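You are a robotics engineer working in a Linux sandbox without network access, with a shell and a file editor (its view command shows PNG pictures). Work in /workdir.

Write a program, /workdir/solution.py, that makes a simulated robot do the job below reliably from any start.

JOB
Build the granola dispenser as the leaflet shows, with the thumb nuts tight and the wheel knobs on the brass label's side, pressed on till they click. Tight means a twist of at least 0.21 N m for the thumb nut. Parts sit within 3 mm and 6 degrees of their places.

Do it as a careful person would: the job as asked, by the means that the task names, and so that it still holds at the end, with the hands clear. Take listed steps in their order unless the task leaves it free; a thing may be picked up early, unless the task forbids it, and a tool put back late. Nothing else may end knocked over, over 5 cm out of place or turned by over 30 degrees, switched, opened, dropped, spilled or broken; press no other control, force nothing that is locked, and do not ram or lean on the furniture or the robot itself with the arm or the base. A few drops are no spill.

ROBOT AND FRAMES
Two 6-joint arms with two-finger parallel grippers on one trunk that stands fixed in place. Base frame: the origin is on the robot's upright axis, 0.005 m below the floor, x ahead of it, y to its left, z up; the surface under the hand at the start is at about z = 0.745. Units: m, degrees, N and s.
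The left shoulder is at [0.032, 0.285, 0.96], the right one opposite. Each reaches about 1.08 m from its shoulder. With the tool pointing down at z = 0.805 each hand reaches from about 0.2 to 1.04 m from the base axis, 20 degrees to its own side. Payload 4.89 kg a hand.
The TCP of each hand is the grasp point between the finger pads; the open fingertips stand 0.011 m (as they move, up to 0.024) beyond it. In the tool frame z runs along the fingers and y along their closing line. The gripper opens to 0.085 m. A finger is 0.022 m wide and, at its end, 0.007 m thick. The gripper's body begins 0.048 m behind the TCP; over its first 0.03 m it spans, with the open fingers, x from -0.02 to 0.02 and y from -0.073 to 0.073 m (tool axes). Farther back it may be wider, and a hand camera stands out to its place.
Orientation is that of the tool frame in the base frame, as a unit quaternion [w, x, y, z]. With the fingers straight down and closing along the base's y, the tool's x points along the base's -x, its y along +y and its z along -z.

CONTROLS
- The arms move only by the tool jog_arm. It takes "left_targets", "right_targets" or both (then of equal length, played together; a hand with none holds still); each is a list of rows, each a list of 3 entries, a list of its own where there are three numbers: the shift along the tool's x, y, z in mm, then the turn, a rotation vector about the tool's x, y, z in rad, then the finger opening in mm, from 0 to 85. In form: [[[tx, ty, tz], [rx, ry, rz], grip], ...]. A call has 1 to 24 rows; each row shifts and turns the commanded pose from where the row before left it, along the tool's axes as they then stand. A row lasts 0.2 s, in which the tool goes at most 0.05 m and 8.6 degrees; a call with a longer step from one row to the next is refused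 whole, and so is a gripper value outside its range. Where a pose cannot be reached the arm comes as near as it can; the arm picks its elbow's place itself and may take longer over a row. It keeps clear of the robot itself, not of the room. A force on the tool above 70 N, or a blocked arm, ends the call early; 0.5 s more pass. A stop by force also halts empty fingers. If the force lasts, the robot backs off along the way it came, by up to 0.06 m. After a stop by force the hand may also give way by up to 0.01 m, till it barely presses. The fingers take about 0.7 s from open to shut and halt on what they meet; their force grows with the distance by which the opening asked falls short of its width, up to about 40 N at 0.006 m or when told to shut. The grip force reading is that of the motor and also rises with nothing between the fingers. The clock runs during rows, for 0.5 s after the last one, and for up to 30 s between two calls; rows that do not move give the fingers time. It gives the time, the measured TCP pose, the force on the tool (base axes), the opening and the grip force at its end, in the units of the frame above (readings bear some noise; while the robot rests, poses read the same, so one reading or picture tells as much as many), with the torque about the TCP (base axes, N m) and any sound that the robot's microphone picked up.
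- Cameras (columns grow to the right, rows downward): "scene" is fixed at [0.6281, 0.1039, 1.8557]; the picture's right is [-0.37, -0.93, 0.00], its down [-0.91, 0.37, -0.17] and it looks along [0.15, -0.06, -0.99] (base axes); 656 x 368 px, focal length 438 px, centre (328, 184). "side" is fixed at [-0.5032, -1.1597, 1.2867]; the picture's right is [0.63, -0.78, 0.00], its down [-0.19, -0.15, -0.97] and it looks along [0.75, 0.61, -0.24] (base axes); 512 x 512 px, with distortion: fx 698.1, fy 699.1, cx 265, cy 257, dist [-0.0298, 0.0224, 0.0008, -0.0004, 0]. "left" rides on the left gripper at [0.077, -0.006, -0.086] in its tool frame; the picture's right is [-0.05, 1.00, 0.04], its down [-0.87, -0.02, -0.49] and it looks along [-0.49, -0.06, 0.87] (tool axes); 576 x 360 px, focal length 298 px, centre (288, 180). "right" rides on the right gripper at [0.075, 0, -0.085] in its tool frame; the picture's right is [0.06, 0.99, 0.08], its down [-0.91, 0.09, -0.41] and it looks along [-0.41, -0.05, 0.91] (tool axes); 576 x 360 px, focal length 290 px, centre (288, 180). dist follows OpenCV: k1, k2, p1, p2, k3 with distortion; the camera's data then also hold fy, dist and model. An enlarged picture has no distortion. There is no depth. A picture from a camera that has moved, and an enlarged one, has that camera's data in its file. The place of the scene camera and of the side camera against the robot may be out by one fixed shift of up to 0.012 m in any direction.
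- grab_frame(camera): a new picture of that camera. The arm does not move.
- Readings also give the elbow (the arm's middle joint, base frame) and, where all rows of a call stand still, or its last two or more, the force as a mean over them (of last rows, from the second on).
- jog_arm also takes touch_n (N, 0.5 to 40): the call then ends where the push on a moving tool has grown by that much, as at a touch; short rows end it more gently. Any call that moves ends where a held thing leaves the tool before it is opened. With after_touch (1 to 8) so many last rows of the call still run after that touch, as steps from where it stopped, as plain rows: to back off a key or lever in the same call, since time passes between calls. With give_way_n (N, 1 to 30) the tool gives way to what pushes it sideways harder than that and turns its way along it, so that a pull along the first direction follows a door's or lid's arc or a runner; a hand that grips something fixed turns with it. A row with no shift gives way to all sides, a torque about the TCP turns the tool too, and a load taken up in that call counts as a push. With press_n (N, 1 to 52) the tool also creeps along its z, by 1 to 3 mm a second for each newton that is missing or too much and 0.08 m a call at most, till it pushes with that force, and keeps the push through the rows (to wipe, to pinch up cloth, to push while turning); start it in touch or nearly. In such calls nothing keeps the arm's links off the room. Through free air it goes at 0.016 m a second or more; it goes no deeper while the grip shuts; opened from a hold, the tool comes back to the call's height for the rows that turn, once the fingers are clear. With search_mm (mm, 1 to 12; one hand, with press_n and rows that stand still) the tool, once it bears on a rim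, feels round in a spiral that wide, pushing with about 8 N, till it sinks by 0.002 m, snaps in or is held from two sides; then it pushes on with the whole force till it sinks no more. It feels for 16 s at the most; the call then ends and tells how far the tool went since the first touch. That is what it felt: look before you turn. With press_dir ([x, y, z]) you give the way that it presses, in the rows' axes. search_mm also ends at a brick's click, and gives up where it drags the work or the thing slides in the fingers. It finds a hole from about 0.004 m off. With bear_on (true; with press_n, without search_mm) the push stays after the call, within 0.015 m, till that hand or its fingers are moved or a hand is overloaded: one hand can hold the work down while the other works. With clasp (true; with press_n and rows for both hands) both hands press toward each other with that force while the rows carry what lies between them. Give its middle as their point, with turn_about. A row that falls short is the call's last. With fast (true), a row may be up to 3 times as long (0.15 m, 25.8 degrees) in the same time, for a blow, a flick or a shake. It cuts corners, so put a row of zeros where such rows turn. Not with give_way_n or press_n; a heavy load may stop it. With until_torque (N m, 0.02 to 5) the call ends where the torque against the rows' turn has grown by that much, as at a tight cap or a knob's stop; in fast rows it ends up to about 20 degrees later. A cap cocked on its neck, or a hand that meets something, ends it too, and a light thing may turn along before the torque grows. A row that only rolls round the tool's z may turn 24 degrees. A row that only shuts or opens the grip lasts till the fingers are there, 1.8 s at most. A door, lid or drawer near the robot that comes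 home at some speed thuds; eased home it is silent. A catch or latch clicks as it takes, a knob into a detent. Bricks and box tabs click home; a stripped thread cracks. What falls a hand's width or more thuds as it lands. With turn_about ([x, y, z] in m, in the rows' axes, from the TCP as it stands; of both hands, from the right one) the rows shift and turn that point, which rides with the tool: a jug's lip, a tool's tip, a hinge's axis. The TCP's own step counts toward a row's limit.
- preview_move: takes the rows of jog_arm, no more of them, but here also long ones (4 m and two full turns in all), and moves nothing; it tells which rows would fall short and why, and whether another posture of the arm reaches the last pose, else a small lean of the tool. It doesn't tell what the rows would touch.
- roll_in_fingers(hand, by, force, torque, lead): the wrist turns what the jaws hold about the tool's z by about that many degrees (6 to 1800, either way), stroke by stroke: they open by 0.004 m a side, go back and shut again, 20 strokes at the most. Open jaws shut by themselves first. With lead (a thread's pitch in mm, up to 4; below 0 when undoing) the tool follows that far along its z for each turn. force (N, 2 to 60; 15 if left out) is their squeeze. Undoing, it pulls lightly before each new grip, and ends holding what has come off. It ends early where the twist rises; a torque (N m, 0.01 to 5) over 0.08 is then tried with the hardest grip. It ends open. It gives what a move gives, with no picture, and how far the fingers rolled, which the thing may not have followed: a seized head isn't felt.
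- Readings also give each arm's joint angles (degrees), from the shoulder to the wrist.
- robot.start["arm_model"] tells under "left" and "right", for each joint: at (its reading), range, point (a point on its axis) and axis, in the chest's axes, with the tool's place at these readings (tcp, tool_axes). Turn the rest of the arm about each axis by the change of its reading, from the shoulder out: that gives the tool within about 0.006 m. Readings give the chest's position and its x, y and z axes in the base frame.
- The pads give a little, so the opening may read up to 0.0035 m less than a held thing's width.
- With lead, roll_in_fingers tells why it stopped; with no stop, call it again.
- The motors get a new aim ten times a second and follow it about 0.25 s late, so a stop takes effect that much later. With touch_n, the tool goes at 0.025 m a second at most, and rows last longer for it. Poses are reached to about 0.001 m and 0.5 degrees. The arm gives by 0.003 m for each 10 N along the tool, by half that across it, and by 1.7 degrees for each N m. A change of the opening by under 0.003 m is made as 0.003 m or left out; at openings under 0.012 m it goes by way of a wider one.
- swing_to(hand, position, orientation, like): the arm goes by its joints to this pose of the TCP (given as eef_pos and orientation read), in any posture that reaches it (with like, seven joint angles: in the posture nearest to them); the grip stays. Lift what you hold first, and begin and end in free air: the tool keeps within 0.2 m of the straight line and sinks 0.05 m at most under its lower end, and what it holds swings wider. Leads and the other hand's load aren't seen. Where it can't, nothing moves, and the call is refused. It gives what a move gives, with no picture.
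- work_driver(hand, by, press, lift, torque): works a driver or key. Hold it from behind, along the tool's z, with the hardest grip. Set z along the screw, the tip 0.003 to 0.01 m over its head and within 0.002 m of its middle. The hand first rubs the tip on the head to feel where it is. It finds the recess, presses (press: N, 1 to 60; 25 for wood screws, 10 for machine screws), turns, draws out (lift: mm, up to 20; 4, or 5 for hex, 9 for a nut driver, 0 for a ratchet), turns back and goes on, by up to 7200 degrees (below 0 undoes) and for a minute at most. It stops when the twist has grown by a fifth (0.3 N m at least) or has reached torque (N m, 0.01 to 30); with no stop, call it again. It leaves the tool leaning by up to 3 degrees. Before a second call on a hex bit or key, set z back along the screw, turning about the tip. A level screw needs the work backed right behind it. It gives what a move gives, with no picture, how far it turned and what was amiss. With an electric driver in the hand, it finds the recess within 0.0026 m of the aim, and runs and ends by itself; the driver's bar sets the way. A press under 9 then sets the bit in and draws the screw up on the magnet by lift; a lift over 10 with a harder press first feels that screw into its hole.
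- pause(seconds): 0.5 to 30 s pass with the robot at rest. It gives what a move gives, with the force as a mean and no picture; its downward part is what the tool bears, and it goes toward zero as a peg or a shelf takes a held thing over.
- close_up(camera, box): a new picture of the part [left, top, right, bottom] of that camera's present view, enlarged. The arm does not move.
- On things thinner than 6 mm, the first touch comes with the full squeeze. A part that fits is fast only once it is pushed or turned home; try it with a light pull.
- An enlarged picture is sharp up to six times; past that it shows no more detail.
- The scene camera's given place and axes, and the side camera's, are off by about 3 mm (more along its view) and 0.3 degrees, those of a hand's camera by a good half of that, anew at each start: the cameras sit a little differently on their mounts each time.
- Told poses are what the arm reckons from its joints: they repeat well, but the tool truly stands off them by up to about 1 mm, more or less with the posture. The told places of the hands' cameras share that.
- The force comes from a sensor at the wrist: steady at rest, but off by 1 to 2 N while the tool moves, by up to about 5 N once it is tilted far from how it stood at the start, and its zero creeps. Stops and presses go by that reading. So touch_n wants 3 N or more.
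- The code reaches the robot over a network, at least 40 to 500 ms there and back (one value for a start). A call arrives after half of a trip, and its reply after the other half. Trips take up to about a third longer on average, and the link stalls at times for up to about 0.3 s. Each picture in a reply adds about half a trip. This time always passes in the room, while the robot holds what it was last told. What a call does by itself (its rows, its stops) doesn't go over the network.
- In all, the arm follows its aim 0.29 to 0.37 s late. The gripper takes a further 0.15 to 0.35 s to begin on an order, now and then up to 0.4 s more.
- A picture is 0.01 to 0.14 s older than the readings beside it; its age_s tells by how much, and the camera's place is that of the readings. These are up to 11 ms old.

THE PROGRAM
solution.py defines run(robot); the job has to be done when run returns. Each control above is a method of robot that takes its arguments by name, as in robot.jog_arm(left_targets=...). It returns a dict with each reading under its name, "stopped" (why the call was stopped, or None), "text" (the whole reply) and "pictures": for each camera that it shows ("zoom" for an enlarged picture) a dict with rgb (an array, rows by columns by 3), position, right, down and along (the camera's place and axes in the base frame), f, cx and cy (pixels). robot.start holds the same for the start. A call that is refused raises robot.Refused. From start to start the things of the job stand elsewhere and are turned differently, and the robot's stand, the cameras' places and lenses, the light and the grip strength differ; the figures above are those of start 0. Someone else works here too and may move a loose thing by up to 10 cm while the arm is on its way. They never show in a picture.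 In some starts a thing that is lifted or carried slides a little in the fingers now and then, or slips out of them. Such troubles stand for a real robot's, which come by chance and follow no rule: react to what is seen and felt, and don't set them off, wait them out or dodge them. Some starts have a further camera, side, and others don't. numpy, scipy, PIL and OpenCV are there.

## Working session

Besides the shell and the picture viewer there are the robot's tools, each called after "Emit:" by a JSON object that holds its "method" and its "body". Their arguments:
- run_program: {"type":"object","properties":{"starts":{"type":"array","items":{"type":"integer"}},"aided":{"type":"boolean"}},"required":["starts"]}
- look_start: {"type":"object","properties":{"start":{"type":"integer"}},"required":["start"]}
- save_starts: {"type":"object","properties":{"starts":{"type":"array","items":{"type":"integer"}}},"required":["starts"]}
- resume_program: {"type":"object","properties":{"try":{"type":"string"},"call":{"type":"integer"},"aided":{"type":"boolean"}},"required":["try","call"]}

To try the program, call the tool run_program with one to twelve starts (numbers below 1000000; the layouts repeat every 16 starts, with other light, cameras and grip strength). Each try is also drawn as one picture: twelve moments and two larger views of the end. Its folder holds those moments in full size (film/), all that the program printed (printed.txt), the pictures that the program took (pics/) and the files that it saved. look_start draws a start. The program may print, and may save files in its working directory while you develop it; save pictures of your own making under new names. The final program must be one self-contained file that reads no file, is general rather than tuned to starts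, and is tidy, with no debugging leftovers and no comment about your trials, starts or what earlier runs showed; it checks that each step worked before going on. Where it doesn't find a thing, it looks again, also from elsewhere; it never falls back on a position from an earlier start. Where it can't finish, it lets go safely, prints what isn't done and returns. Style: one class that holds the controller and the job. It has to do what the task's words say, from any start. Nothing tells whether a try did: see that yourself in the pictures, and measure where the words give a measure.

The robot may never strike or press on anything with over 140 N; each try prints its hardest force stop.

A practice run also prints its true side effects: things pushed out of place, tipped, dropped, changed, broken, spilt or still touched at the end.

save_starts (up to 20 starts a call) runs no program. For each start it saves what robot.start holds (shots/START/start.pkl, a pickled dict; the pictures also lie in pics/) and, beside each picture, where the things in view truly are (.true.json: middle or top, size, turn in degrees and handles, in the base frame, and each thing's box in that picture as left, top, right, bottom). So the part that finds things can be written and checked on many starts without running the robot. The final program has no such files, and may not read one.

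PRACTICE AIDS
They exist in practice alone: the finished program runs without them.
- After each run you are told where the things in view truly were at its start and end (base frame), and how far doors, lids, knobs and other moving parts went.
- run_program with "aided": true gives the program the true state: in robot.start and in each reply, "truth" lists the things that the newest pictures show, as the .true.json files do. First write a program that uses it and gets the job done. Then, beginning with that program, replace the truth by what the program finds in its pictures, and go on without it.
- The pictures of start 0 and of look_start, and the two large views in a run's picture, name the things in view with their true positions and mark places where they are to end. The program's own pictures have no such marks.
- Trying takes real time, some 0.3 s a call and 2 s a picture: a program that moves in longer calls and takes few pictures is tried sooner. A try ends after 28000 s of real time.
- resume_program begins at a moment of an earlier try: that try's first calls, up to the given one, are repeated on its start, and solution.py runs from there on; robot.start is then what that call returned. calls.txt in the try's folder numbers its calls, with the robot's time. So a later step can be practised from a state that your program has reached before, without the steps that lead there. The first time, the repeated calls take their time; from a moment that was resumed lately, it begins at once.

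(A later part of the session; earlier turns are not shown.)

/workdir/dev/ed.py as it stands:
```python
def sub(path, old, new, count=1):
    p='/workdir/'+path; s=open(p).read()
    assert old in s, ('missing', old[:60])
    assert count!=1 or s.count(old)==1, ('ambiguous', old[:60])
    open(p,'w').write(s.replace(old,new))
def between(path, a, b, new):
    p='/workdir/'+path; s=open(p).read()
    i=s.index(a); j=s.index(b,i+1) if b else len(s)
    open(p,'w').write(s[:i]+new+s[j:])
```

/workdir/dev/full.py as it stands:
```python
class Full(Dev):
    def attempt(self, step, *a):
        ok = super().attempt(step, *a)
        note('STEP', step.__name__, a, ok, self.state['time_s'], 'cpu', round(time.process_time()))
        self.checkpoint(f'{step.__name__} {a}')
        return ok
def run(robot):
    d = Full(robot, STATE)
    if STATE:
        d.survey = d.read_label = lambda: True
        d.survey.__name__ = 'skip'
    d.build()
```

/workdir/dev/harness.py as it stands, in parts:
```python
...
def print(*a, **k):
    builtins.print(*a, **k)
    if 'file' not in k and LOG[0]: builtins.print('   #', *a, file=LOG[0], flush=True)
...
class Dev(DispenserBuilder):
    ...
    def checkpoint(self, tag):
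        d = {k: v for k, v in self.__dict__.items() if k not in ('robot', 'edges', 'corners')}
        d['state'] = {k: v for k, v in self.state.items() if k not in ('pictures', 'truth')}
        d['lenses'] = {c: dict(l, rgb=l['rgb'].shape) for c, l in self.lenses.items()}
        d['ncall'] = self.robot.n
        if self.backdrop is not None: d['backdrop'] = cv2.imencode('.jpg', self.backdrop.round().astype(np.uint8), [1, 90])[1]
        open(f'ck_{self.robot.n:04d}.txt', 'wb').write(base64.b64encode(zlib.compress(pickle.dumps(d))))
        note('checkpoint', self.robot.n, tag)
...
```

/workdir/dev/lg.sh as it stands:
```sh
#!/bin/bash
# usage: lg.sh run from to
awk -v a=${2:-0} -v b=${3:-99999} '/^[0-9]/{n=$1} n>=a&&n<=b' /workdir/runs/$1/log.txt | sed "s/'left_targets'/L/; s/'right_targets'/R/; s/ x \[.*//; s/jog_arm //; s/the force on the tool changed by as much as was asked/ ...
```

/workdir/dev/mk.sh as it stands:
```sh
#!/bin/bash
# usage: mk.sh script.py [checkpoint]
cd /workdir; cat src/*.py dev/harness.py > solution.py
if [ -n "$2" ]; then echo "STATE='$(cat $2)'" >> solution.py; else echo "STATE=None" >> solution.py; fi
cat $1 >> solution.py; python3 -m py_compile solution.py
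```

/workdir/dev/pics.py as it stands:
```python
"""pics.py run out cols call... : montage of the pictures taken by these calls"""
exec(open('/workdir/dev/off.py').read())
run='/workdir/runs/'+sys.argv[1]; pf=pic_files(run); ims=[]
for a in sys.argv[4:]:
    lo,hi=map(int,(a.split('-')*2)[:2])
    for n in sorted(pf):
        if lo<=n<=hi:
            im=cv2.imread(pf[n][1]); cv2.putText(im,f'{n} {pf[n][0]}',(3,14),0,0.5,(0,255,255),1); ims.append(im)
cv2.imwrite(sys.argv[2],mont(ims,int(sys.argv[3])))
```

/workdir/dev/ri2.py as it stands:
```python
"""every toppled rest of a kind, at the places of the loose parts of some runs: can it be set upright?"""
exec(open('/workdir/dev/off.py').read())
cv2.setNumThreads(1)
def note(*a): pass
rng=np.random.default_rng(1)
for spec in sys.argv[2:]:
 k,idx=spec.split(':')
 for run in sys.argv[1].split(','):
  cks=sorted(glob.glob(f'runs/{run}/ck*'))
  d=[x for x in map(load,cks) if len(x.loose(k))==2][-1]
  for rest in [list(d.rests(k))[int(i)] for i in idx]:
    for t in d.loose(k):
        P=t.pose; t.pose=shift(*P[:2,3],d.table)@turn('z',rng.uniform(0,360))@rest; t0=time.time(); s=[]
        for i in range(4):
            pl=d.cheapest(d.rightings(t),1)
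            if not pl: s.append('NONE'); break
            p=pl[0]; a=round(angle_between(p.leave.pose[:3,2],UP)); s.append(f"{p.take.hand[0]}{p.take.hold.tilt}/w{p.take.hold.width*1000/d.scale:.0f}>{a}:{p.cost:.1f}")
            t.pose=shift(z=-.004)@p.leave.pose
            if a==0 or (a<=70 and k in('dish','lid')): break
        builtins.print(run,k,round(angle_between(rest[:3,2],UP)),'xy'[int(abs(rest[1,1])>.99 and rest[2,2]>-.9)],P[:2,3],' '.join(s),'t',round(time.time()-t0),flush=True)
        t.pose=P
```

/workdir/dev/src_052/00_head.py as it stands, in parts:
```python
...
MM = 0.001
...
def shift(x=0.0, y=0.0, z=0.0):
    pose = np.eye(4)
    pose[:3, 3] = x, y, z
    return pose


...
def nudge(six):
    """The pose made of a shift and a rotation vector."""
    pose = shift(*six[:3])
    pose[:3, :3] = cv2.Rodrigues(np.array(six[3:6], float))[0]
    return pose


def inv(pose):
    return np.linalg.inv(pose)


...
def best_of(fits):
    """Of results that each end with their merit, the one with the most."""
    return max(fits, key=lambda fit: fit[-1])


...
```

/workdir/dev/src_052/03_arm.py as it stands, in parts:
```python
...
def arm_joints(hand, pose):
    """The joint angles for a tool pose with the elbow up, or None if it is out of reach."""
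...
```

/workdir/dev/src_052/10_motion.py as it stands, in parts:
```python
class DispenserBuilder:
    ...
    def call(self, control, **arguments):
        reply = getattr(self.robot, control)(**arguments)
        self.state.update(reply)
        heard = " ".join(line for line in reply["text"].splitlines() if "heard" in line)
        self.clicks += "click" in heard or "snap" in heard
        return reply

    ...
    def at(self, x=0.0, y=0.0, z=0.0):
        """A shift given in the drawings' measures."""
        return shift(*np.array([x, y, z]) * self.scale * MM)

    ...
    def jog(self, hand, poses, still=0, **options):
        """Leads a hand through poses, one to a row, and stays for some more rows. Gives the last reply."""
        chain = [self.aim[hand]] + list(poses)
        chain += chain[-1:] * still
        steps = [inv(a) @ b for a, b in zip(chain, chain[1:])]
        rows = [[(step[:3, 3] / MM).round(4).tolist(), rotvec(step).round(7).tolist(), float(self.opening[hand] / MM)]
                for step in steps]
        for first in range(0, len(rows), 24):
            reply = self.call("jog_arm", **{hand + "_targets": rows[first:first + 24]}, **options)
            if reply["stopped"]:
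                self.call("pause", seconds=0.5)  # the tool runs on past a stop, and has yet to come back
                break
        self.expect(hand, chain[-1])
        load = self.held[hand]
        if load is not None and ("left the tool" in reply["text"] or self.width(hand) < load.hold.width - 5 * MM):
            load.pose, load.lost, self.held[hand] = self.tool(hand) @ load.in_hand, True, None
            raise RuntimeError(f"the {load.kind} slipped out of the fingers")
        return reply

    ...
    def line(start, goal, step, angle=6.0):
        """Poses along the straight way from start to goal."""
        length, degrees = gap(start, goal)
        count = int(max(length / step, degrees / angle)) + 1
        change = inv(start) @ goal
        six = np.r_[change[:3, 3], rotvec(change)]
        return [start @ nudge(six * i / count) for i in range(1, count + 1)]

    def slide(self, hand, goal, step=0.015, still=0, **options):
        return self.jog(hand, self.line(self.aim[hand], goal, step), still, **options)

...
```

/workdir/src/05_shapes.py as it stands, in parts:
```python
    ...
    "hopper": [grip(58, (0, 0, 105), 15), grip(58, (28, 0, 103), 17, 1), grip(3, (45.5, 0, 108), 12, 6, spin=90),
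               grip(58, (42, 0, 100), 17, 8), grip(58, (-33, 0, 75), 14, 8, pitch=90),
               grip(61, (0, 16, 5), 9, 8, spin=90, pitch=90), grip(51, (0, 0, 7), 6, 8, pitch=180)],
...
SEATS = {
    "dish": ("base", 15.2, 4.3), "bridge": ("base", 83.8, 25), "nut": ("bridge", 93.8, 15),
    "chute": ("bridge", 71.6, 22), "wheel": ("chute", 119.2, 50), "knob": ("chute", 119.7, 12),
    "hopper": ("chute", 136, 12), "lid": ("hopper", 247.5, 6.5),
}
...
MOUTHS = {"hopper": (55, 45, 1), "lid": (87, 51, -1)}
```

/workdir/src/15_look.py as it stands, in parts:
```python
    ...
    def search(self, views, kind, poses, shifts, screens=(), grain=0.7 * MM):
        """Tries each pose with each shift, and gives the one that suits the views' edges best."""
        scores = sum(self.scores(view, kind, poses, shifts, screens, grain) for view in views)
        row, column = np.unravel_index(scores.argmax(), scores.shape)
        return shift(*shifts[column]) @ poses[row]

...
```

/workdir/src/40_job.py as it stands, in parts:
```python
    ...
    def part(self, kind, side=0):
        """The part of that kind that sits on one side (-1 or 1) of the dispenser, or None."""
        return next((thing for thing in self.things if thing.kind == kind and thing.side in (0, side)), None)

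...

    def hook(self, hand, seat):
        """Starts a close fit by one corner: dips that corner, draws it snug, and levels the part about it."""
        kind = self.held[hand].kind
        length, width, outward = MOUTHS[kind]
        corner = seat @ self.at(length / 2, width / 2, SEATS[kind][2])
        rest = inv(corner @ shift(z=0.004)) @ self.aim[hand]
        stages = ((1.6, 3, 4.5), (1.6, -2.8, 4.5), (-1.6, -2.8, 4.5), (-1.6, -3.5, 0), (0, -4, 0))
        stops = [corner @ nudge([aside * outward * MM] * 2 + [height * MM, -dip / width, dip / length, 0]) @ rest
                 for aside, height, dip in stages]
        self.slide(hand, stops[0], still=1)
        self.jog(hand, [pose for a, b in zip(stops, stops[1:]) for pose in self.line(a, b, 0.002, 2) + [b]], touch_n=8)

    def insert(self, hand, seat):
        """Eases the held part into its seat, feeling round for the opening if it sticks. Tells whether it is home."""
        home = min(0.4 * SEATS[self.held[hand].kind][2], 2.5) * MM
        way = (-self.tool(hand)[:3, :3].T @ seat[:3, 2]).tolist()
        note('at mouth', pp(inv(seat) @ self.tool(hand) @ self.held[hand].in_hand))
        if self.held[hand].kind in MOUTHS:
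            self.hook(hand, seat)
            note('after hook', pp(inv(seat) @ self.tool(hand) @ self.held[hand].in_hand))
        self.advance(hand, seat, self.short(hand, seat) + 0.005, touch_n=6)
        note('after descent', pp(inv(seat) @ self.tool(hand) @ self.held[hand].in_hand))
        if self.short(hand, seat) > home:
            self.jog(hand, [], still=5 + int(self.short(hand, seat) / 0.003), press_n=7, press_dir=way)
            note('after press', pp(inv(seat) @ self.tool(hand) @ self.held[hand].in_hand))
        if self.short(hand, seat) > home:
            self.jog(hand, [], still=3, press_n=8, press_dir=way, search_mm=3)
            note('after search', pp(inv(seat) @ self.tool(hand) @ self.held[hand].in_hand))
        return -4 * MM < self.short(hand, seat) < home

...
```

```bash
cd /workdir && sed -i 's/grip(58, (-33, 0, 75), 14, 8, pitch=90)/grip(58, (33, 0, 75), 14, 8, pitch=90)/' src/05_shapes.py && export OMP_NUM_THREADS=1; (timeout 560 python3 dev/ri2.py 052_start115,052_start117,052_start119 lid:2 dish:123 > /tmp/r0 2>&1 & timeout 560 python3 dev/ri2.py 052_start115,052_start117,052_start119 hopper:123 chute:3 > /tmp/r1 2>&1; wait); cat /tmp/r0 /tmp/r1 | sed 's/052_start//'
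```

```text
115 lid 180 x [ 0.79 -0.51] r0/w60>178:29.5 r-52/w60>70:17.6 t 17
115 lid 180 x [0.91 0.23] l0/w60>178:29.9 l-52/w60>70:17.6 t 14
117 lid 180 x [ 0.8  -0.22] r52/w60>70:18.0 t 8
117 lid 180 x [0.65 0.37] l52/w60>70:17.1 t 7
119 lid 180 x [0.62 0.32] l52/w60>70:17.4 t 13
119 lid 180 x [0.73 0.61] l52/w60>70:17.6 t 7
115 dish 90 x [ 0.64 -0.52] r45/w2>0:7.4 t 17
115 dish 90 x [0.75 0.03] l60/w2>0:8.4 t 16
115 dish 90 y [ 0.64 -0.52] r45/w58>0:2.2 t 16
115 dish 90 y [0.75 0.03] r60/w58>70:16.0 t 12
115 dish 180 x [ 0.64 -0.52] r52/w58>70:17.3 t 9
115 dish 180 x [0.75 0.03] l52/w58>70:18.2 t 13
117 dish 90 x [ 0.98 -0.23] r-30/w16>70:19.8 t 0
117 dish 90 x [0.78 0.29] l45/w3>0:7.4 t 11
117 dish 90 y [ 0.98 -0.23] r52/w16>90:21.0 r45/w3>0:8.0 t 11
117 dish 90 y [0.78 0.29] l45/w58>0:2.2 t 9
117 dish 180 x [ 0.98 -0.23] r52/w58>70:27.0 t 4
117 dish 180 x [0.78 0.29] l-30/w58>90:19.6 l-38/w58>0:2.4 t 20
119 dish 90 x [ 0.92 -0.1 ] r10/w16>70:16.5 t 3
119 dish 90 x [0.62 0.38] l-45/w2>0:7.3 t 16
119 dish 90 y [ 0.92 -0.1 ] r60/w58>0:4.5 t 5
119 dish 90 y [0.62 0.38] l-45/w58>0:2.2 t 19
119 dish 180 x [ 0.92 -0.1 ] r-30/w58>90:20.0 l-45/w58>0:2.4 t 17
119 dish 180 x [0.62 0.38] l-45/w58>90:18.9 l45/w58>0:2.0 t 27
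115 hopper 90 x [ 0.94 -0.63] r-20/w61>90:18.5 l-30/w3>0:6.3 t 10
115 hopper 90 x [ 0.92 -0.09] r-20/w61>90:18.8 l-30/w3>0:6.3 t 10
115 hopper 90 y [ 0.94 -0.63] r20/w58>90:18.6 r38/w58>0:2.2 t 20
115 hopper 90 y [ 0.92 -0.09] r20/w58>90:18.7 r38/w58>0:2.2 t 23
115 hopper 180 x [ 0.94 -0.63] r45/w61>90:20.2 r-30/w3>0:5.7 t 26
115 hopper 180 x [ 0.92 -0.09] r45/w58>90:20.2 r-45/w58>0:2.4 t 28
117 hopper 90 x [0.98 0.06] NONE t 0
117 hopper 90 x [0.91 0.28] l0/w61>90:18.7 r-30/w3>0:6.0 t 16
117 hopper 90 y [0.98 0.06] l-60/w58>0:3.6 t 2
117 hopper 90 y [0.91 0.28] l60/w51>90:19.2 l-52/w58>0:2.5 t 19
117 hopper 180 x [0.98 0.06] l45/w61>90:20.4 r-30/w3>0:6.0 t 18
117 hopper 180 x [0.91 0.28] l45/w58>90:20.3 r45/w58>0:2.2 t 29
119 hopper 90 x [0.68 0.06] l0/w61>90:18.3 r-30/w3>0:6.5 t 21
119 hopper 90 x [1.06 0.01] r38/w3>0:7.2 t 1
119 hopper 90 y [0.68 0.06] l38/w58>0:2.3 t 11
119 hopper 90 y [1.06 0.01] NONE t 0
119 hopper 180 x [0.68 0.06] l45/w61>90:20.2 l-30/w3>0:5.8 t 30
119 hopper 180 x [1.06 0.01] NONE t 0
115 chute 180 x [ 0.97 -0.19] r38/w30>90:20.6 l-45/w44>0:2.7 t 14
115 chute 180 x [ 0.59 -0.64] r45/w54>90:19.1 r45/w54>0:2.2 t 26
117 chute 180 x [ 1.03 -0.35] r38/w54>90:18.9 r45/w54>0:2.1 t 10
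117 chute 180 x [0.69 0.21] r38/w54>90:19.0 r45/w54>0:2.1 t 27
119 chute 180 x [0.78 0.49] l45/w44>90:19.0 l45/w44>0:2.2 t 28
119 chute 180 x [ 1.   -0.16] r45/w44>90:19.6 l45/w44>0:2.3 t 17
```

```bash
cd /workdir && dev/mk.sh dev/full.py runs/052_start127/ck_0632.txt && tail -3 runs/052_start127/calls.txt && grep -n "^632\|^ *632" runs/052_start127/calls.txt | head
```

```text
633 2307.1 s jog_arm
634 2309.9 s jog_arm
635 2311.6 s jog_arm
632:632 2271.0 s close_up
```

Emit:
{"method": "resume_program", "body": {"try": "052_start127", "call": 632}}

```text
start 127: the program crashed; ended at 2360 s after 29 calls; force stops 0; side effects: none; picture: runs/053_start127/film.png
truly, at the start (base frame, m): granola dispenser base middle [0.817, -0.075, 0.792], turned -94.0 degrees; bridge plate middle [0.642, -0.092, 0.744], turned -96.0 degrees; crumb dish middle [0.725, 0.233, 0.747], turned 106.0 degrees; granola chute middle [0.784, 0.358, 0.777], turned -100.0 degrees; portion wheel middle [0.873, 0.268, 0.758], turned -131.0 degrees; granola hopper middle [0.953, 0.161, 0.798], turned -16.0 degrees; hopper lid middle [0.834, 0.161, 0.752], turned -117.0 degrees; crumb dish middle [0.713, -0.621, 0.747], turned -164.0 degrees; granola chute middle [1.038, -0.267, 0.777], turned -10.0 degrees; portion wheel middle [0.865, -0.459, 0.758], turned -71.0 degrees; granola hopper middle [0.966, -0.18, 0.798], turned 124.0 degrees; hopper lid middle [0.75, -0.304, 0.752], turned 27.0 degrees; thumb nut middle [0.746, 0.145, 0.746], turned 62.0 degrees; wheel knob middle [0.9, 0.335, 0.751], turned -94.0 degrees; thumb nut middle [0.66, -0.426, 0.746], turned 164.0 degrees; wheel knob middle [0.659, -0.375, 0.751], turned 102.0 degrees
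truly, at the end (base frame, m): granola dispenser base middle [0.804, -0.087, 0.792], turned -94.0 degrees; bridge plate middle [0.803, -0.087, 0.828], turned -94.0 degrees; crumb dish middle [0.809, -0.036, 0.763], turned -95.0 degrees; granola chute middle [0.808, -0.037, 0.849], turned -94.0 degrees; portion wheel middle [0.792, -0.138, 0.858], turned -94.0 degrees; granola hopper middle [0.768, 0.123, 0.776], turned 3.0 degrees; hopper lid middle [0.828, 0.174, 0.752], turned -118.0 degrees; crumb dish middle [0.8, -0.138, 0.763], turned -94.0 degrees; granola chute middle [0.8, -0.138, 0.849], turned 86.0 degrees; portion wheel middle [0.8, -0.036, 0.858], turned -95.0 degrees; granola hopper middle [0.662, 0.021, 0.798], turned 120.0 degrees; hopper lid middle [0.75, -0.304, 0.752], turned 27.0 degrees; thumb nut middle [0.814, 0.039, 0.84], turned -176.0 degrees; wheel knob middle [0.766, -0.033, 0.858], turned 85.0 degrees; thumb nut middle [0.794, -0.212, 0.84], turned -7.0 degrees; wheel knob middle [0.758, -0.136, 0.858], turned 86.0 degrees
Traceback (most recent call last):
  File "solution.py", line 1941, in run
    d.build()
    ~~~~~~~^^
  File "solution.py", line 1825, in build
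    if self.attempt(self.survey) and self.attempt(self.read_label):
       ~~~~~~~~~~~~^^^^^^^^^^^^^
  File "solution.py", line 1934, in attempt
    self.checkpoint(f'{step.__name__} {a}')
    ~~~~~~~~~~~~~~~^^^^^^^^^^^^^^^^^^^^^^^^
  File "solution.py", line 1888, in checkpoint
    open(f'ck_{self.robot.n:04d}.txt', 'wb').write(base64.b64encode(zlib.compress(pickle.dumps(d))))
                                                                                  ~~~~~~~~~~~~^^^
AttributeError: Can't get local object 'run.<locals>.<lambda>'
```

```bash
cd /workdir && sed -i "s/if k not in ('robot', 'edges', 'corners')}/if k not in ('robot', 'edges', 'corners', 'survey', 'read_label')}/" dev/harness.py && grep -n "'survey', 'read_label'" dev/harness.py && ls runs | tail -3 && grep "#" runs/053_start127/log.txt | cut -c1-150 && dev/mk.sh dev/full.py runs/052_start127/ck_0632.txt
```

```text
53:        d = {k: v for k, v in self.__dict__.items() if k not in ('robot', 'edges', 'corners', 'survey', 'read_label')}
052_start128
052_start129
053_start127
   # spot hopper 0.04
   # suspect 0.31 [0.79 0.11 0.79]
   # suspect 0.29 [0.84 0.1  0.79]
   # suspect 0.27 [0.84 0.15 0.79]
   # suspect 0.18 [0.94 0.12 0.77]
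   # suspect 0.16 [0.85 0.2  0.77]
   # suspect 0.15 [ 0.66 -0.16  0.77]
   # suspect 0.14 [0.78 0.16 0.8 ]
   # suspect 0.13 [ 0.65 -0.22  0.77]
   # rests [np.float64(0.0), np.float64(0.141), np.float64(0.021), np.float64(0.0)]
   # examined hopper 0.141 3 [768.1 182.6 779.3 | 93.40 -3.29 6.10]
   # rests [np.float64(0.0), np.float64(0.234), np.float64(0.053), np.float64(0.0)]
   # examined hopper 0.234 3 [764.5 181.9 780.9 | 94.91 -3.57 3.32]
   # STEP skip () True 2359.0 cpu 75
```

Emit:
{"method": "resume_program", "body": {"try": "052_start127", "call": 632}}

```text
start 127: the program ran to its end; ended at 3443 s after 345 calls; force stops 0; side effects: none; picture: runs/054_start127/film.png
truly, at the start (base frame, m): granola dispenser base middle [0.817, -0.075, 0.792], turned -94.0 degrees; bridge plate middle [0.642, -0.092, 0.744], turned -96.0 degrees; crumb dish middle [0.725, 0.233, 0.747], turned 106.0 degrees; granola chute middle [0.784, 0.358, 0.777], turned -100.0 degrees; portion wheel middle [0.873, 0.268, 0.758], turned -131.0 degrees; granola hopper middle [0.953, 0.161, 0.798], turned -16.0 degrees; hopper lid middle [0.834, 0.161, 0.752], turned -117.0 degrees; crumb dish middle [0.713, -0.621, 0.747], turned -164.0 degrees; granola chute middle [1.038, -0.267, 0.777], turned -10.0 degrees; portion wheel middle [0.865, -0.459, 0.758], turned -71.0 degrees; granola hopper middle [0.966, -0.18, 0.798], turned 124.0 degrees; hopper lid middle [0.75, -0.304, 0.752], turned 27.0 degrees; thumb nut middle [0.746, 0.145, 0.746], turned 62.0 degrees; wheel knob middle [0.9, 0.335, 0.751], turned -94.0 degrees; thumb nut middle [0.66, -0.426, 0.746], turned 164.0 degrees; wheel knob middle [0.659, -0.375, 0.751], turned 102.0 degrees
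truly, at the end (base frame, m): granola dispenser base middle [0.804, -0.087, 0.792], turned -94.0 degrees; bridge plate middle [0.803, -0.087, 0.828], turned -94.0 degrees; crumb dish middle [0.809, -0.036, 0.763], turned -95.0 degrees; granola chute middle [0.808, -0.036, 0.849], turned -94.0 degrees; portion wheel middle [0.792, -0.138, 0.858], turned -94.0 degrees; granola hopper middle [0.709, 0.225, 0.798], turned 132.0 degrees; hopper lid middle [0.828, 0.174, 0.752], turned -118.0 degrees; crumb dish middle [0.8, -0.138, 0.763], turned -94.0 degrees; granola chute middle [0.8, -0.138, 0.849], turned 86.0 degrees; portion wheel middle [0.8, -0.035, 0.858], turned -94.0 degrees; granola hopper middle [0.696, 0.012, 0.798], turned 50.0 degrees; hopper lid middle [0.75, -0.304, 0.752], turned 27.0 degrees; thumb nut middle [0.814, 0.039, 0.84], turned -175.0 degrees; wheel knob middle [0.766, -0.033, 0.858], turned 86.0 degrees; thumb nut middle [0.794, -0.212, 0.84], turned -6.0 degrees; wheel knob middle [0.758, -0.136, 0.858], turned 86.0 degrees
Trying again: the hopper doesn't go in.
Trying again: the hopper doesn't go in.
Trying again: the hopper slipped out of the fingers.
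Trying again: the hopper doesn't go in.
Not done: first hopper, second hopper, first lid, second lid.
```

```bash
cd /workdir && grep "#" runs/054_start127/log.txt | grep -v "checkpoint\|suspect\|rests" | cut -c1-150 | head -90
```

```text
   # spot hopper 0.03
   # examined hopper 0.231 3 [765.7 181.6 782.0 | 95.60 -3.56 3.32]
   # examined hopper 0.244 3 [765.0 181.9 780.9 | 94.80 -3.79 3.47]
   # STEP skip () True 2359.8 cpu 80
   # STEP skip () True 2359.8 cpu 80
   # STEP add ('dish', -1) True 2359.8 cpu 80
   # STEP add ('dish', 1) True 2359.8 cpu 80
   # STEP fetch_from_behind ('bridge',) True 2359.8 cpu 81
   # STEP add ('bridge', 0) True 2359.8 cpu 81
   # STEP make_way () True 2359.8 cpu 81
   # STEP draw_near () True 2359.8 cpu 81
   # STEP add ('nut', -1) True 2359.8 cpu 81
   # STEP add ('nut', 1) True 2359.8 cpu 81
   # STEP fetch_from_behind ('chute',) True 2359.8 cpu 81
   # STEP add ('chute', -1) True 2359.8 cpu 81
   # STEP add ('chute', 1) True 2359.8 cpu 81
   # STEP add ('wheel', -1) True 2359.8 cpu 81
   # STEP add ('wheel', 1) True 2359.8 cpu 81
   # STEP fit_knob ('knob', -1) True 2359.8 cpu 81
   # STEP fit_knob ('knob', 1) True 2359.8 cpu 81
   # STEP fetch_from_behind ('hopper',) True 2359.8 cpu 82
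   # plan cost 18.26 left tilt 0 w 0.061 hopper direct False
   # move over hopper 18.26 left tilt 0
   # fit hopper [663] share 0.72 [764.3 181.0 780.8 | 94.80 -3.79 3.24]
   # look hopper moved [-0.7 -0.0 0.8 | -0.01 -0.23 0.02]
   # fit hopper [666] share 0.55 [764.2 181.1 780.9 | 94.80 -3.79 2.85]
   # look hopper moved [-0.1 0.1 -0.1 | -0.02 -0.39 0.03]
   # width 0.0616 0.0610719572158464
   # examined hopper 0.204 3 [775.1 231.1 767.6 | 89.01 0.86 -100.09]
   # plan cost 6.13 right tilt -30 w 0.003 hopper direct False
   # move over hopper 6.13 right tilt -30
   # fit hopper [686] share 0.60 [775.2 229.6 768.0 | -89.01 -0.86 79.75]
   # look hopper moved [-1.4 -0.4 -0.3 | -0.00 0.15 -0.00]
   # fit hopper [689] share 0.59 [774.8 229.8 767.9 | -89.01 -0.85 79.73]
   # look hopper moved [0.1 0.1 0.4 | -0.00 0.03 0.01]
   # width 0.0028 0.003003538879467856
   # examined hopper 0.316 3 [706.8 226.6 738.5 | -0.19 -0.05 132.05]
   # examined hopper 0.31 3 [706.6 226.5 738.4 | -0.11 -0.08 132.04]
   # plan cost 1.38 left tilt -20 w 0.058 hopper direct True
   # fit hopper [714] share 0.87 [663.2 21.3 738.5 | 0.21 0.05 -60.02]
   # look hopper moved [0.4 0.0 0.1 | 0.01 -0.01 0.02]
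   # fit hopper [717] share 0.79 [662.9 20.8 738.6 | 0.22 0.03 -60.04]
   # look hopper moved [0.2 -0.4 0.1 | 0.00 -0.02 -0.02]
   # width 0.058 0.05806841833637855
   # fit chute [721] share 0.85 [809.6 -37.9 809.9 | 0.02 -0.02 -94.71]
   # look chute moved [0.7 0.9 -0.1 | 0.00 -0.01 -0.18]
   # fit hopper [722] share 0.93 [689.4 -27.7 911.4 | 0.08 -0.17 -94.29]
   # fit hopper [722] share 0.94 [689.4 -27.7 911.4 | 0.08 -0.17 -94.29]
   # in hand change [-0.1 0.1 0.0 | -0.08 -0.26 -0.07]
   # miss [0.4 -0.3 0.3 | 0.13 0.04 -0.00]
   # at mouth [0.1 0.3 16.3 | 0.04 0.03 0.03]
   # after hook [1.1 1.7 18.5 | -4.38 3.78 -0.29]
   # after descent [0.9 0.6 12.1 | -4.62 3.85 -0.34]
   # after press [1.0 0.4 11.9 | -4.53 3.61 -0.31]
   # after search [0.1 1.0 11.6 | -4.96 3.35 -0.15]
   # fit chute [734] share 0.86 [808.8 -37.8 809.9 | 0.03 -0.03 -95.05]
   # look chute moved [-0.0 -0.8 -0.0 | 0.00 -0.01 -0.34]
   # fit hopper [735] share 0.89 [691.0 -27.9 910.3 | 0.25 -0.09 -94.63]
   # fit hopper [735] share 0.89 [691.0 -27.9 910.3 | 0.25 -0.09 -94.63]
   # in hand change [0.0 0.0 -0.0 | 0.04 -0.07 -0.02]
   # miss [-0.2 -0.1 0.3 | 0.34 -0.17 -0.26]
   # at mouth [-0.1 0.2 15.9 | 0.00 -0.11 -0.12]
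   # after hook [1.3 0.9 18.1 | -4.64 3.78 -0.15]
   # after descent [1.2 0.2 12.0 | -4.73 3.69 -0.08]
   # after press [1.1 0.2 11.9 | -4.63 3.61 -0.22]
   # after search [1.1 -1.1 3.4 | -4.93 3.31 -0.85]
   # Trying again: the hopper doesn't go in.
   # spot hopper 0.51
   # examined hopper 0.364 3 [663.2 21.5 738.6 | -0.21 -0.16 119.92]
   # plan cost 1.54 left tilt -20 w 0.058 hopper direct True
   # fit hopper [777] share 0.81 [663.5 21.3 738.6 | 0.22 0.15 -60.02]
   # look hopper moved [0.3 0.1 0.0 | 0.00 -0.02 0.06]
   # fit hopper [780] share 0.68 [663.0 20.8 738.7 | 0.22 0.14 -60.08]
   # look hopper moved [0.2 -0.7 0.2 | 0.01 -0.01 -0.06]
   # width 0.058 0.05806841833637855
   # fit chute [784] share 0.85 [809.1 -37.6 809.9 | 0.03 -0.03 -95.90]
   # look chute moved [-0.2 0.3 -0.0 | 0.00 -0.01 -0.85]
   # fit hopper [785] share 0.91 [688.8 -28.0 910.8 | -0.48 -0.22 -94.76]
   # fit hopper [785] share 0.92 [688.9 -28.0 910.8 | -0.48 -0.22 -94.76]
   # in hand change [-0.3 0.1 0.3 | 0.37 -0.33 -0.21]
   # miss [-0.8 -0.1 0.4 | 0.07 0.00 -0.13]
   # miss [0.0 -0.8 -0.4 | 0.07 0.00 -0.13]
   # miss [0.1 -0.9 -0.3 | 0.07 0.00 -0.13]
   # at mouth [0.0 -0.3 16.1 | 0.11 -0.00 -0.10]
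   # after hook [1.3 0.1 17.9 | -4.72 4.01 -0.23]
   # after descent [0.1 0.4 11.4 | -4.66 4.26 -0.23]
   # after press [0.0 0.5 11.4 | -4.57 4.18 -0.21]
   # after search [-0.5 1.2 11.2 | -4.97 3.96 -0.86]
   # fit chute [800] share 0.87 [809.6 -37.1 810.0 | 0.04 -0.04 -94.71]
   # look chute moved [-0.6 0.5 0.1 | 0.00 -0.00 1.19]
```

```bash
cd /workdir && W=215 dev/lg.sh 054_start127 719 745 | grep -v "fit \|look "; python3 dev/pics.py 054_start127 v/a1.png 3 714-735
```

```text
719 {L: 7} 2647.4 l [0.6894, -0.025, 1.0239] F[-0.5, 1.2, 0.5] M[-0.11, -0.04, 0.05] w0.058 g46.4 
720 {L: 3, touch_n: 12} 2649.1 l [0.6894, -0.0248, 1.0237] F[-0.4, 1.7, 0.6] M[-0.16, -0.01, 0.04] w0.058 g46.5 
721 close_up left, box: [336, 3, 538, 129]}  2.85 times; it has an f, cx and cy of its own
722 close_up left, box: [44, 30, 537, 339]}  1.17 times; it has an f, cx and cy of its own
   # in hand change [-0.1 0.1 0.0 | -0.08 -0.26 -0.07]
723 {L: 9, touch_n: 12} 2657.0 l [0.8093, -0.0356, 1.0229] F[-0.5, 1.8, 0.7] M[-0.17, -0.04, 0.07] w0.058 g46.4 
724 {L: 4} 2658.9 l [0.8099, -0.0355, 1.0029] F[-0.1, 1.6, 0.9] M[-0.11, 0.01, 0.06] w0.058 g46.7 
   # miss [0.4 -0.3 0.3 | 0.13 0.04 -0.00]
725 {L: 2} 2660.4 l [0.8099, -0.0354, 1.0028] F[-0.1, 1.5, 1.0] M[-0.09, 0.02, 0.07] w0.058 g47.2 
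   # at mouth [0.1 0.3 16.3 | 0.04 0.03 0.03]
726 {L: 3} 2661.9 l [0.8192, -0.0444, 1.0051] F[-0.3, 1.2, 0.7] M[-0.09, -0.03, 0.06] w0.058 g46.9 left hand out of reach, approached as far as the arm can: row 2 (row 2: the arm is stretched; short by 0.004 m and 2
727 {L: 20, touch_n: 8} 2663.2 l [0.8191, -0.0445, 1.0046] F[-0.6, 2.1, 0.4] M[-0.23, -0.08, 0.07] w0.058 g46.3 left hand out of reach, approached as far as the arm can: row 1 (row 1: joint 3 at its end (1 is at the
   # after hook [1.1 1.7 18.5 | -4.38 3.78 -0.29]
728 {L: 10, touch_n: 6} 2665.3 l [0.8184, -0.0445, 0.9981] F[-0.4, 1.0, 2.7] M[-0.08, -0.05, 0.07] w0.058 g46.1 stopped in row 6: TOUCH (line)
729 pause {seconds: 0.5} 2666.7 
   # after descent [0.9 0.6 12.1 | -4.62 3.85 -0.34]
730 {L: 9, press_n: 7, press_dir: [0.34, 0.0, 0.94]} 2669.6 l [0.8182, -0.044, 0.998] F[0.0, 1.1, 6.6] M[-0.23, 0.03, 0.07] w0.058 g46.5 
   # after press [1.0 0.4 11.9 | -4.53 3.61 -0.31]
731 {L: 3, press_n: 8, press_dir: [0.34, 0.0, 0.94], search_mm: 3} 2687.0 l [0.8197, -0.0427, 0.9976] F[-0.9, 0.5, 8.6] M[-0.38, 0.31, 0.06] w0.058 g46.4 left hand out of reach, approached as far as the arm can: row
   # after search [0.1 1.0 11.6 | -4.96 3.35 -0.15]
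732 {L: 5} 2688.9 l [0.8195, -0.0421, 1.0082] F[0.0, 0.9, 0.2] M[-0.1, 0.0, 0.01] w0.058 g46.4 left hand out of reach, approached as far as the arm can: row 4 (row 4: joint 3 at its end (1 is at the shoulder); short
733 {L: 9, touch_n: 12} 2696.3 l [0.6901, -0.0251, 1.0228] F[0.4, 1.2, -0.1] M[-0.09, 0.08, -0.02] w0.058 g46.8 
734 close_up left, box: [335, 3, 538, 130]}  2.83 times; it has an f, cx and cy of its own
735 close_up left, box: [44, 31, 537, 339]}  1.17 times; it has an f, cx and cy of its own
   # in hand change [0.0 0.0 -0.0 | 0.04 -0.07 -0.02]
736 {L: 8, touch_n: 12} 2704.2 l [0.8093, -0.0355, 1.0235] F[-0.5, 1.6, 0.3] M[-0.16, -0.05, 0.07] w0.058 g46.2 
737 {L: 4} 2706.1 l [0.809, -0.0348, 1.0026] F[0.5, 1.7, 0.6] M[-0.16, 0.1, 0.0] w0.058 g46.3 
   # miss [-0.2 -0.1 0.3 | 0.34 -0.17 -0.26]
738 {L: 2} 2707.6 l [0.8091, -0.0348, 1.0023] F[-0.1, 1.6, 0.4] M[-0.16, 0.03, 0.06] w0.058 g46.3 
   # at mouth [-0.1 0.2 15.9 | 0.00 -0.11 -0.12]
739 {L: 3} 2709.2 l [0.8181, -0.0447, 1.0038] F[-0.1, 1.9, 0.5] M[-0.2, 0.01, 0.06] w0.058 g46.6 left hand out of reach, approached as far as the arm can: row 2 (row 2: the arm is stretched; short by 0.004 m and 2.0
740 {L: 20, touch_n: 8} 2710.5 l [0.818, -0.0446, 1.0041] F[0.3, 1.1, 0.6] M[-0.09, 0.04, 0.03] w0.058 g46.6 left hand out of reach, approached as far as the arm can: row 1 (row 1: joint 3 at its end (1 is at the sh
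   # after hook [1.3 0.9 18.1 | -4.64 3.78 -0.15]
741 {L: 10, touch_n: 6} 2712.6 l [0.8175, -0.0443, 0.998] F[-0.1, 1.7, 2.3] M[-0.17, -0.01, 0.07] w0.058 g46.8 stopped in row 6: TOUCH (line)
742 pause {seconds: 0.5} 2714.1 
   # after descent [1.2 0.2 12.0 | -4.73 3.69 -0.08]
743 {L: 9, press_n: 7, press_dir: [0.34, 0.0, 0.94]} 2717.0 l [0.8173, -0.044, 0.9979] F[0.0, 1.5, 6.6] M[-0.22, -0.01, 0.08] w0.058 g46.5 
   # after press [1.1 0.2 11.9 | -4.63 3.61 -0.22]
744 {L: 3, press_n: 8, press_dir: [0.34, 0.0, 0.94], search_mm: 3} 2732.4 l [0.8167, -0.0434, 0.9894] F[-0.4, 1.6, 1.7] M[-0.05, -0.01, 0.03] w0.058 g46.4 left hand out of reach, approached as far as the arm can: ro
745 pause {seconds: 0.5} 2733.8 
   # after search [1.1 -1.1 3.4 | -4.93 3.31 -0.85]
```

View /workdir/v/a1.png

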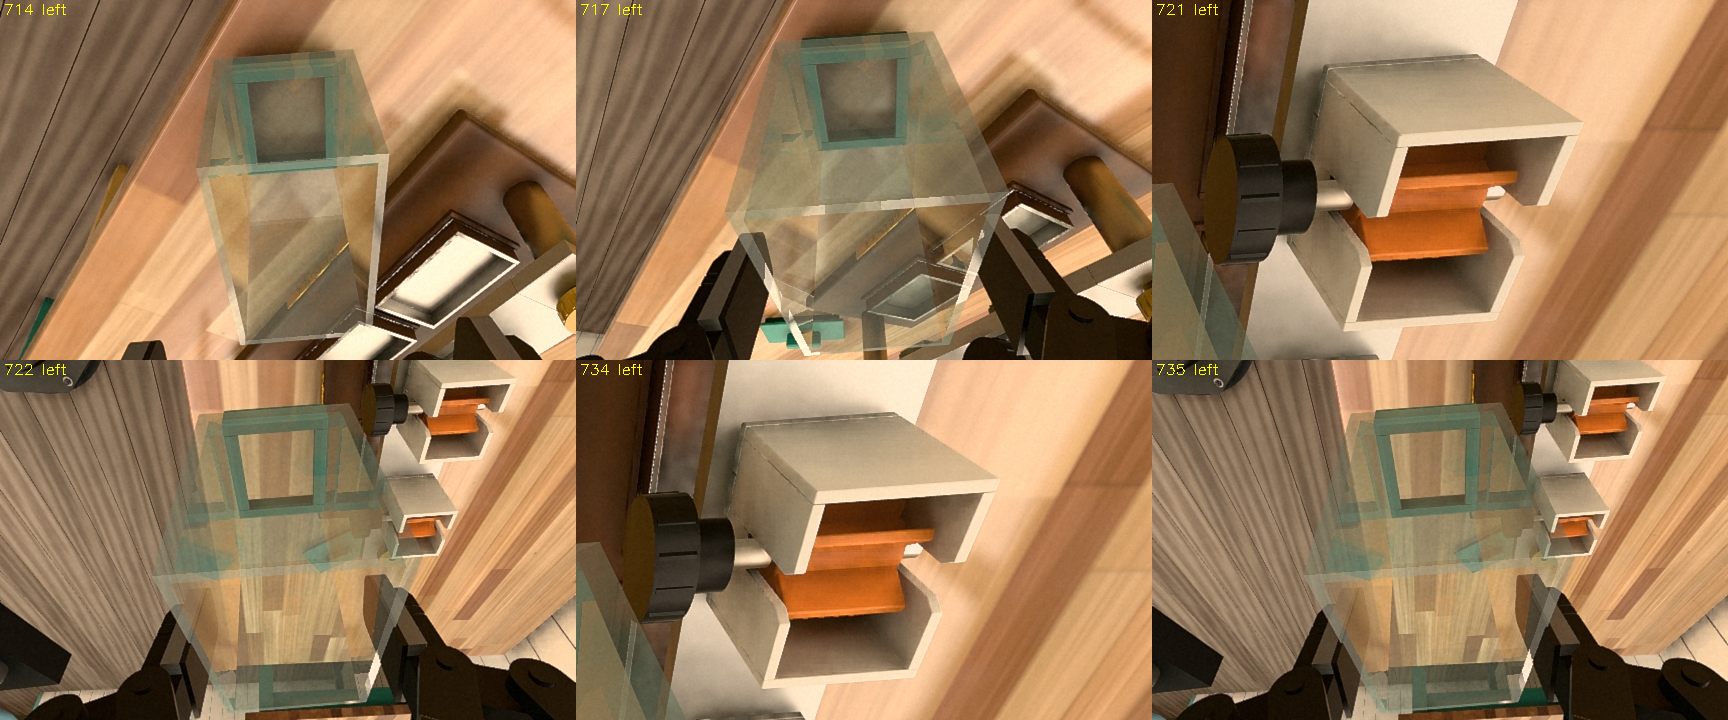

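```bash
cd /workdir && for r in runs/033_* runs/037_* runs/038_* runs/052_*; do grep -B1 "out of reach" $r/log.txt | sed "s/ M\[[^]]*\]//; s/ F\[[^]]*\]//; s/approached as far as the arm can//; s/jog_arm//" | cut -c1-210 | sed "s|^|${r#runs/} |"; done | head -60; grep -h "after hook" runs/03[378]_*/log.txt runs/052_*/log.txt | sed 's/.*\[//; s/\]//' | awk '{t=sqrt($5*$5+$6*$6); n++; if (t>1.5) print} END {print n}'
```

```text
033_start97    # plan cost 3.2 right tilt 60 w 0.033 knob direct True
033_start97 318  {'right_targets': 15} 1043.5 r [0.6867, 0.1981, 0.9938] w0.0474 g0.0 right hand out of reach, : row 15 (row 15: the arm would meet the robot's body; short by 0.012 m and 3.0 degrees)
033_start97 --
033_start97 434  {'left_targets': 3} 1260.3 l [0.8727, 0.0039, 1.0014] w0.057 g42.5 
033_start97 435  {'left_targets': 20, 'touch_n': 8} 1261.2 l [0.8727, 0.0038, 1.0016] w0.057 g42.4 left hand out of reach, : row 1 (row 1: joint 3 at its end (1 is at the shoulder); short by 0.004 m and 1.0 degrees)
033_start97 --
033_start97    # at mouth [-0.4 -0.3 15.8 | -0.14 0.20 -0.40]
033_start97 448  {'left_targets': 3} 1292.1 l [0.8719, 0.0049, 1.0012] w0.057 g42.7 left hand out of reach, : row 2 (row 2: the arm is stretched; short by 0.003 m and 1.0 degrees)
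037_start111    # at mouth [-0.5 -0.5 16.6 | -0.20 0.03 0.27]
037_start111 357  {'left_targets': 3} 1182.5 l [0.8192, -0.0422, 1.0051] w0.058 g48.6 left hand out of reach, : row 2 (row 2: the arm is stretched; short by 0.003 m and 1.0 degrees)
037_start111 358  {'left_targets': 20, 'touch_n': 8} 1183.7 l [0.8191, -0.042, 1.0038] w0.058 g48.8 left hand out of reach, : row 1 (row 1: joint 3 at its end (1 is at the shoulder); short by 0.003 m and 1.0 degrees)
037_start111 --
037_start111    # after search [-0.3 3.1 11.0 | -4.60 4.21 0.41]
037_start111 362  {'left_targets': 5} 1207.2 l [0.8208, -0.0402, 1.0078] w0.058 g48.6 left hand out of reach, : row 4 (row 4: joint 3 at its end (1 is at the shoulder); short by 0.006 m and 0.0 degrees)
037_start111 --
037_start111    # at mouth [-0.7 0.3 16.0 | 0.20 0.44 -0.05]
037_start111 371  {'left_targets': 3} 1229.4 l [0.8191, -0.0411, 1.0053] w0.058 g48.4 left hand out of reach, : row 2 (row 2: the arm is stretched; short by 0.003 m and 1.0 degrees)
037_start113    # plan cost 3.26 right tilt 60 w 0.033 knob direct True
037_start113 322  {'right_targets': 14} 1183.4 r [0.6865, 0.1941, 0.9056] w0.0473 g0.1 right hand out of reach, : row 14 (row 14: the arm would meet the robot's body; short by 0.013 m and 3.0 degrees)
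052_start117    # at mouth [-0.3 -0.0 16.1 | 0.09 0.01 0.03]
052_start117 382  {'left_targets': 3} 1134.9 l [0.8191, -0.0384, 0.9936] w0.0571 g45.3 left hand out of reach, : row 2 (row 2: the arm is stretched; short by 0.003 m and 1.0 degrees)
1.5 1.0 18.4 | -5.34 4.45 -0.11
1.5 1.9 17.1 | -5.80 5.27 -0.11
1.8 1.0 17.5 | -4.69 3.86 -0.01
-0.2 0.7 16.3 | -4.04 3.95 0.06
117grep: runs/038_start115/log.txt: No such file or directory
grep: runs/038_start116/log.txt: No such file or directory
grep: runs/038_start117/log.txt: No such file or directory
grep: runs/038_start118/log.txt: No such file or directory
grep: runs/038_start119/log.txt: No such file or directory
grep: runs/038_start120/log.txt: No such file or directory
grep: runs/038_start121/log.txt: No such file or directory
grep: runs/038_start122/log.txt: No such file or directory
grep: runs/038_start123/log.txt: No such file or directory
grep: runs/038_start124/log.txt: No such file or directory
grep: runs/038_start125/log.txt: No such file or directory
grep: runs/038_start126/log.txt: No such file or directory
```

```bash
cd /workdir && grep -H "out of reach" runs/0[1-5]*/log.txt | grep -v "touch_n\|press_n" | python3 -c "
import sys,re
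for l in sys.stdin:
    m=re.search(r'targets.: (\d+)',l); r=re.search(r'can: rows? (\d+)',l)
    if m and r and int(m[1])>int(r[1])+1: print(l[5:18],re.sub(r' [MF]\[[^]]*\]','',l.split(':',1)[1])[:330].rstrip())
" | head -20; grep -h "^727" runs/054_start127/log.txt
```

```text
024_start49/l 323 jog_arm {'right_targets': 20} 1060.2 r [0.6885, 0.1962, 0.8989] w0.0473 g0.0 right hand out of reach, approached as far as the arm can: row 14 (row 14: the arm would meet the robot's body; short by 0.014 m and 3.0 degrees)
026_start0/lo 180 jog_arm {'right_targets': 24} 367.8 r [0.6137, -0.5093, 0.9715] w0.0544 g39.5 right hand out of reach, approached as far as the arm can: row 16 (row 16: the arm would meet the robot's body; short by 0.003 m and 5.0 degrees) | stops so far: 1
026_start0/lo 181 jog_arm {'right_targets': 6} 368.7 r [0.6137, -0.5089, 0.9712] w0.0544 g39.7 right hand out of reach, approached as far as the arm can: row 1 (row 1: the arm would meet the robot's body; short by 0.006 m and 8.0 degrees) | stops so far: 1
026_start0/lo 182 jog_arm {'right_targets': 18} 369.6 r [0.6137, -0.5089, 0.9713] w0.0544 g39.4 right hand out of reach, approached as far as the arm can: row 1 (row 1: the arm would meet the robot's body; short by 0.004 m and 6.0 degrees) | stops so far: 1
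054_start127/ 797 jog_arm {'left_targets': 5} 2886.7 l [0.8202, -0.0429, 1.003] w0.058 g46.7 left hand out of reach, approached as far as the arm can: row 3 (row 3: joint 3 at its end (1 is at the shoulder); short by 0.006 m and 0.0 degrees)
727 jog_arm {'left_targets': 20, 'touch_n': 8} 2663.2 l [0.8191, -0.0445, 1.0046] F[-0.6, 2.1, 0.4] M[-0.23, -0.08, 0.07] w0.058 g46.3 left hand out of reach, approached as far as the arm can: row 1 (row 1: joint 3 at its end (1 is at the shoulder); short by 0.004 m and 2.0 degrees)
```

```bash
cd /workdir && cat > /tmp/e4.py <<'EOF'
import sys; sys.path.insert(0,'/workdir/dev')
from ed import *
between('src/40_job.py','    def hook(self, hand, seat):','    def insert(','''    def hook(self, hand, seat):
        """Starts a close fit by one corner: dips that corner, draws it snug, and levels the part about it.

        It takes a corner toward which the arm can lean without stretching, and an outer one for choice.
        """
        kind, ways = self.held[hand].kind, []
        length, width, outward = MOUTHS[kind]
        stages = ((1.6, 3, 4.5), (1.6, -2.8, 4.5), (-1.6, -2.8, 4.5), (-1.6, -3.5, 0), (0, -4, 0))
        for x, y in itertools.product((1, -1), repeat=2):
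            corner = seat @ self.at(x * length / 2, y * width / 2, SEATS[kind][2])
            rest, out = inv(corner @ shift(z=0.004)) @ self.aim[hand], outward * MM * np.array([x, y])
            stops = [corner @ nudge([*aside * out, height * MM, -y * dip / width, x * dip / length, 0]) @ rest
                     for aside, height, dip in stages]
            joints, outer = arm_joints(hand, stops[0]), x * (inv(self.part("base").pose) @ seat)[0, 3] > 0
            ways.append((stops, 0 if joints is None else min(joints[2], 32) + 3 * outer))
        stops, _ = best_of(ways)
        self.slide(hand, stops[0], still=1)
        self.jog(hand, [pose for a, b in zip(stops, stops[1:]) for pose in self.line(a, b, 0.002, 2) + [b]], touch_n=8)

''')
sub('src/10_motion.py','''                self.call("pause", seconds=0.5)  # the tool runs on past a stop, and has yet to come back
                break
''','''                self.call("pause", seconds=0.5)  # the tool runs on past a stop, and has yet to come back
            if reply["stopped"] or "out of reach" in reply["text"]:
                break
''')
EOF
python3 /tmp/e4.py && dev/mk.sh dev/full.py runs/052_start127/ck_0632.txt
```

```text
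(no output)
```

Emit:
{"method": "resume_program", "body": {"try": "052_start127", "call": 632}}

```text
start 127: the program ran to its end; ended at 2874 s after 171 calls; force stops 0; side effects: none; picture: runs/055_start127/film.png
truly, at the start (base frame, m): granola dispenser base middle [0.817, -0.075, 0.792], turned -94.0 degrees; bridge plate middle [0.642, -0.092, 0.744], turned -96.0 degrees; crumb dish middle [0.725, 0.233, 0.747], turned 106.0 degrees; granola chute middle [0.784, 0.358, 0.777], turned -100.0 degrees; portion wheel middle [0.873, 0.268, 0.758], turned -131.0 degrees; granola hopper middle [0.953, 0.161, 0.798], turned -16.0 degrees; hopper lid middle [0.834, 0.161, 0.752], turned -117.0 degrees; crumb dish middle [0.713, -0.621, 0.747], turned -164.0 degrees; granola chute middle [1.038, -0.267, 0.777], turned -10.0 degrees; portion wheel middle [0.865, -0.459, 0.758], turned -71.0 degrees; granola hopper middle [0.966, -0.18, 0.798], turned 124.0 degrees; hopper lid middle [0.75, -0.304, 0.752], turned 27.0 degrees; thumb nut middle [0.746, 0.145, 0.746], turned 62.0 degrees; wheel knob middle [0.9, 0.335, 0.751], turned -94.0 degrees; thumb nut middle [0.66, -0.426, 0.746], turned 164.0 degrees; wheel knob middle [0.659, -0.375, 0.751], turned 102.0 degrees
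truly, at the end (base frame, m): granola dispenser base middle [0.804, -0.087, 0.792], turned -94.0 degrees; bridge plate middle [0.803, -0.087, 0.828], turned -94.0 degrees; crumb dish middle [0.809, -0.036, 0.763], turned -95.0 degrees; granola chute middle [0.808, -0.037, 0.849], turned -95.0 degrees; portion wheel middle [0.792, -0.139, 0.858], turned -94.0 degrees; granola hopper middle [0.8, -0.139, 0.934], turned -95.0 degrees; hopper lid middle [0.809, -0.036, 0.999], turned -95.0 degrees; crumb dish middle [0.8, -0.138, 0.763], turned -94.0 degrees; granola chute middle [0.8, -0.139, 0.849], turned 86.0 degrees; portion wheel middle [0.8, -0.036, 0.858], turned -95.0 degrees; granola hopper middle [0.808, -0.037, 0.934], turned 85.0 degrees; hopper lid middle [0.8, -0.139, 0.999], turned 85.0 degrees; thumb nut middle [0.814, 0.039, 0.84], turned -176.0 degrees; wheel knob middle [0.766, -0.033, 0.858], turned 85.0 degrees; thumb nut middle [0.794, -0.212, 0.84], turned -6.0 degrees; wheel knob middle [0.758, -0.136, 0.858], turned 86.0 degrees
The dispenser is built.
```

```bash
cd /workdir && grep "# a[tf]\|result\|out of reach" runs/055_start127/log.txt | cut -c1-150; dev/mk.sh dev/full.py runs/052_start129/ck_0360.txt
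```

```text
   # at mouth [0.7 -0.1 15.8 | 0.10 -0.28 -0.36]
   # after hook [0.3 0.5 8.2 | 0.27 -0.20 -0.00]
   # after descent [-0.4 -0.7 0.3 | -0.07 -0.04 0.02]
   # result [-0.5 -0.8 -0.0 | 0.00 -0.00 0.05]
   # at mouth [-0.3 0.4 16.1 | -0.15 0.08 -179.82]
   # after hook [-0.0 0.2 8.4 | 0.05 -0.02 -179.97]
   # after descent [-0.4 0.0 0.5 | -0.05 -0.07 179.97]
   # result [0.3 -0.0 0.3 | 0.00 0.00 179.88]
   # at mouth [-0.1 0.4 10.6 | -0.17 -0.34 -0.11]
   # after hook [-0.6 0.2 2.2 | -0.18 -0.23 -0.09]
   # after descent [-0.5 0.1 -0.3 | -0.19 0.11 -0.03]
   # result [-0.8 0.6 -0.5 | -0.01 0.00 -0.06]
   # at mouth [0.1 -0.0 10.1 | -0.02 0.05 0.02]
   # after hook [-0.3 -0.2 2.1 | -0.01 -0.07 0.01]
   # after descent [-0.2 -0.2 -0.3 | -0.02 0.05 0.02]
   # result [-0.4 1.4 -0.4 | -0.01 0.00 -0.10]
```

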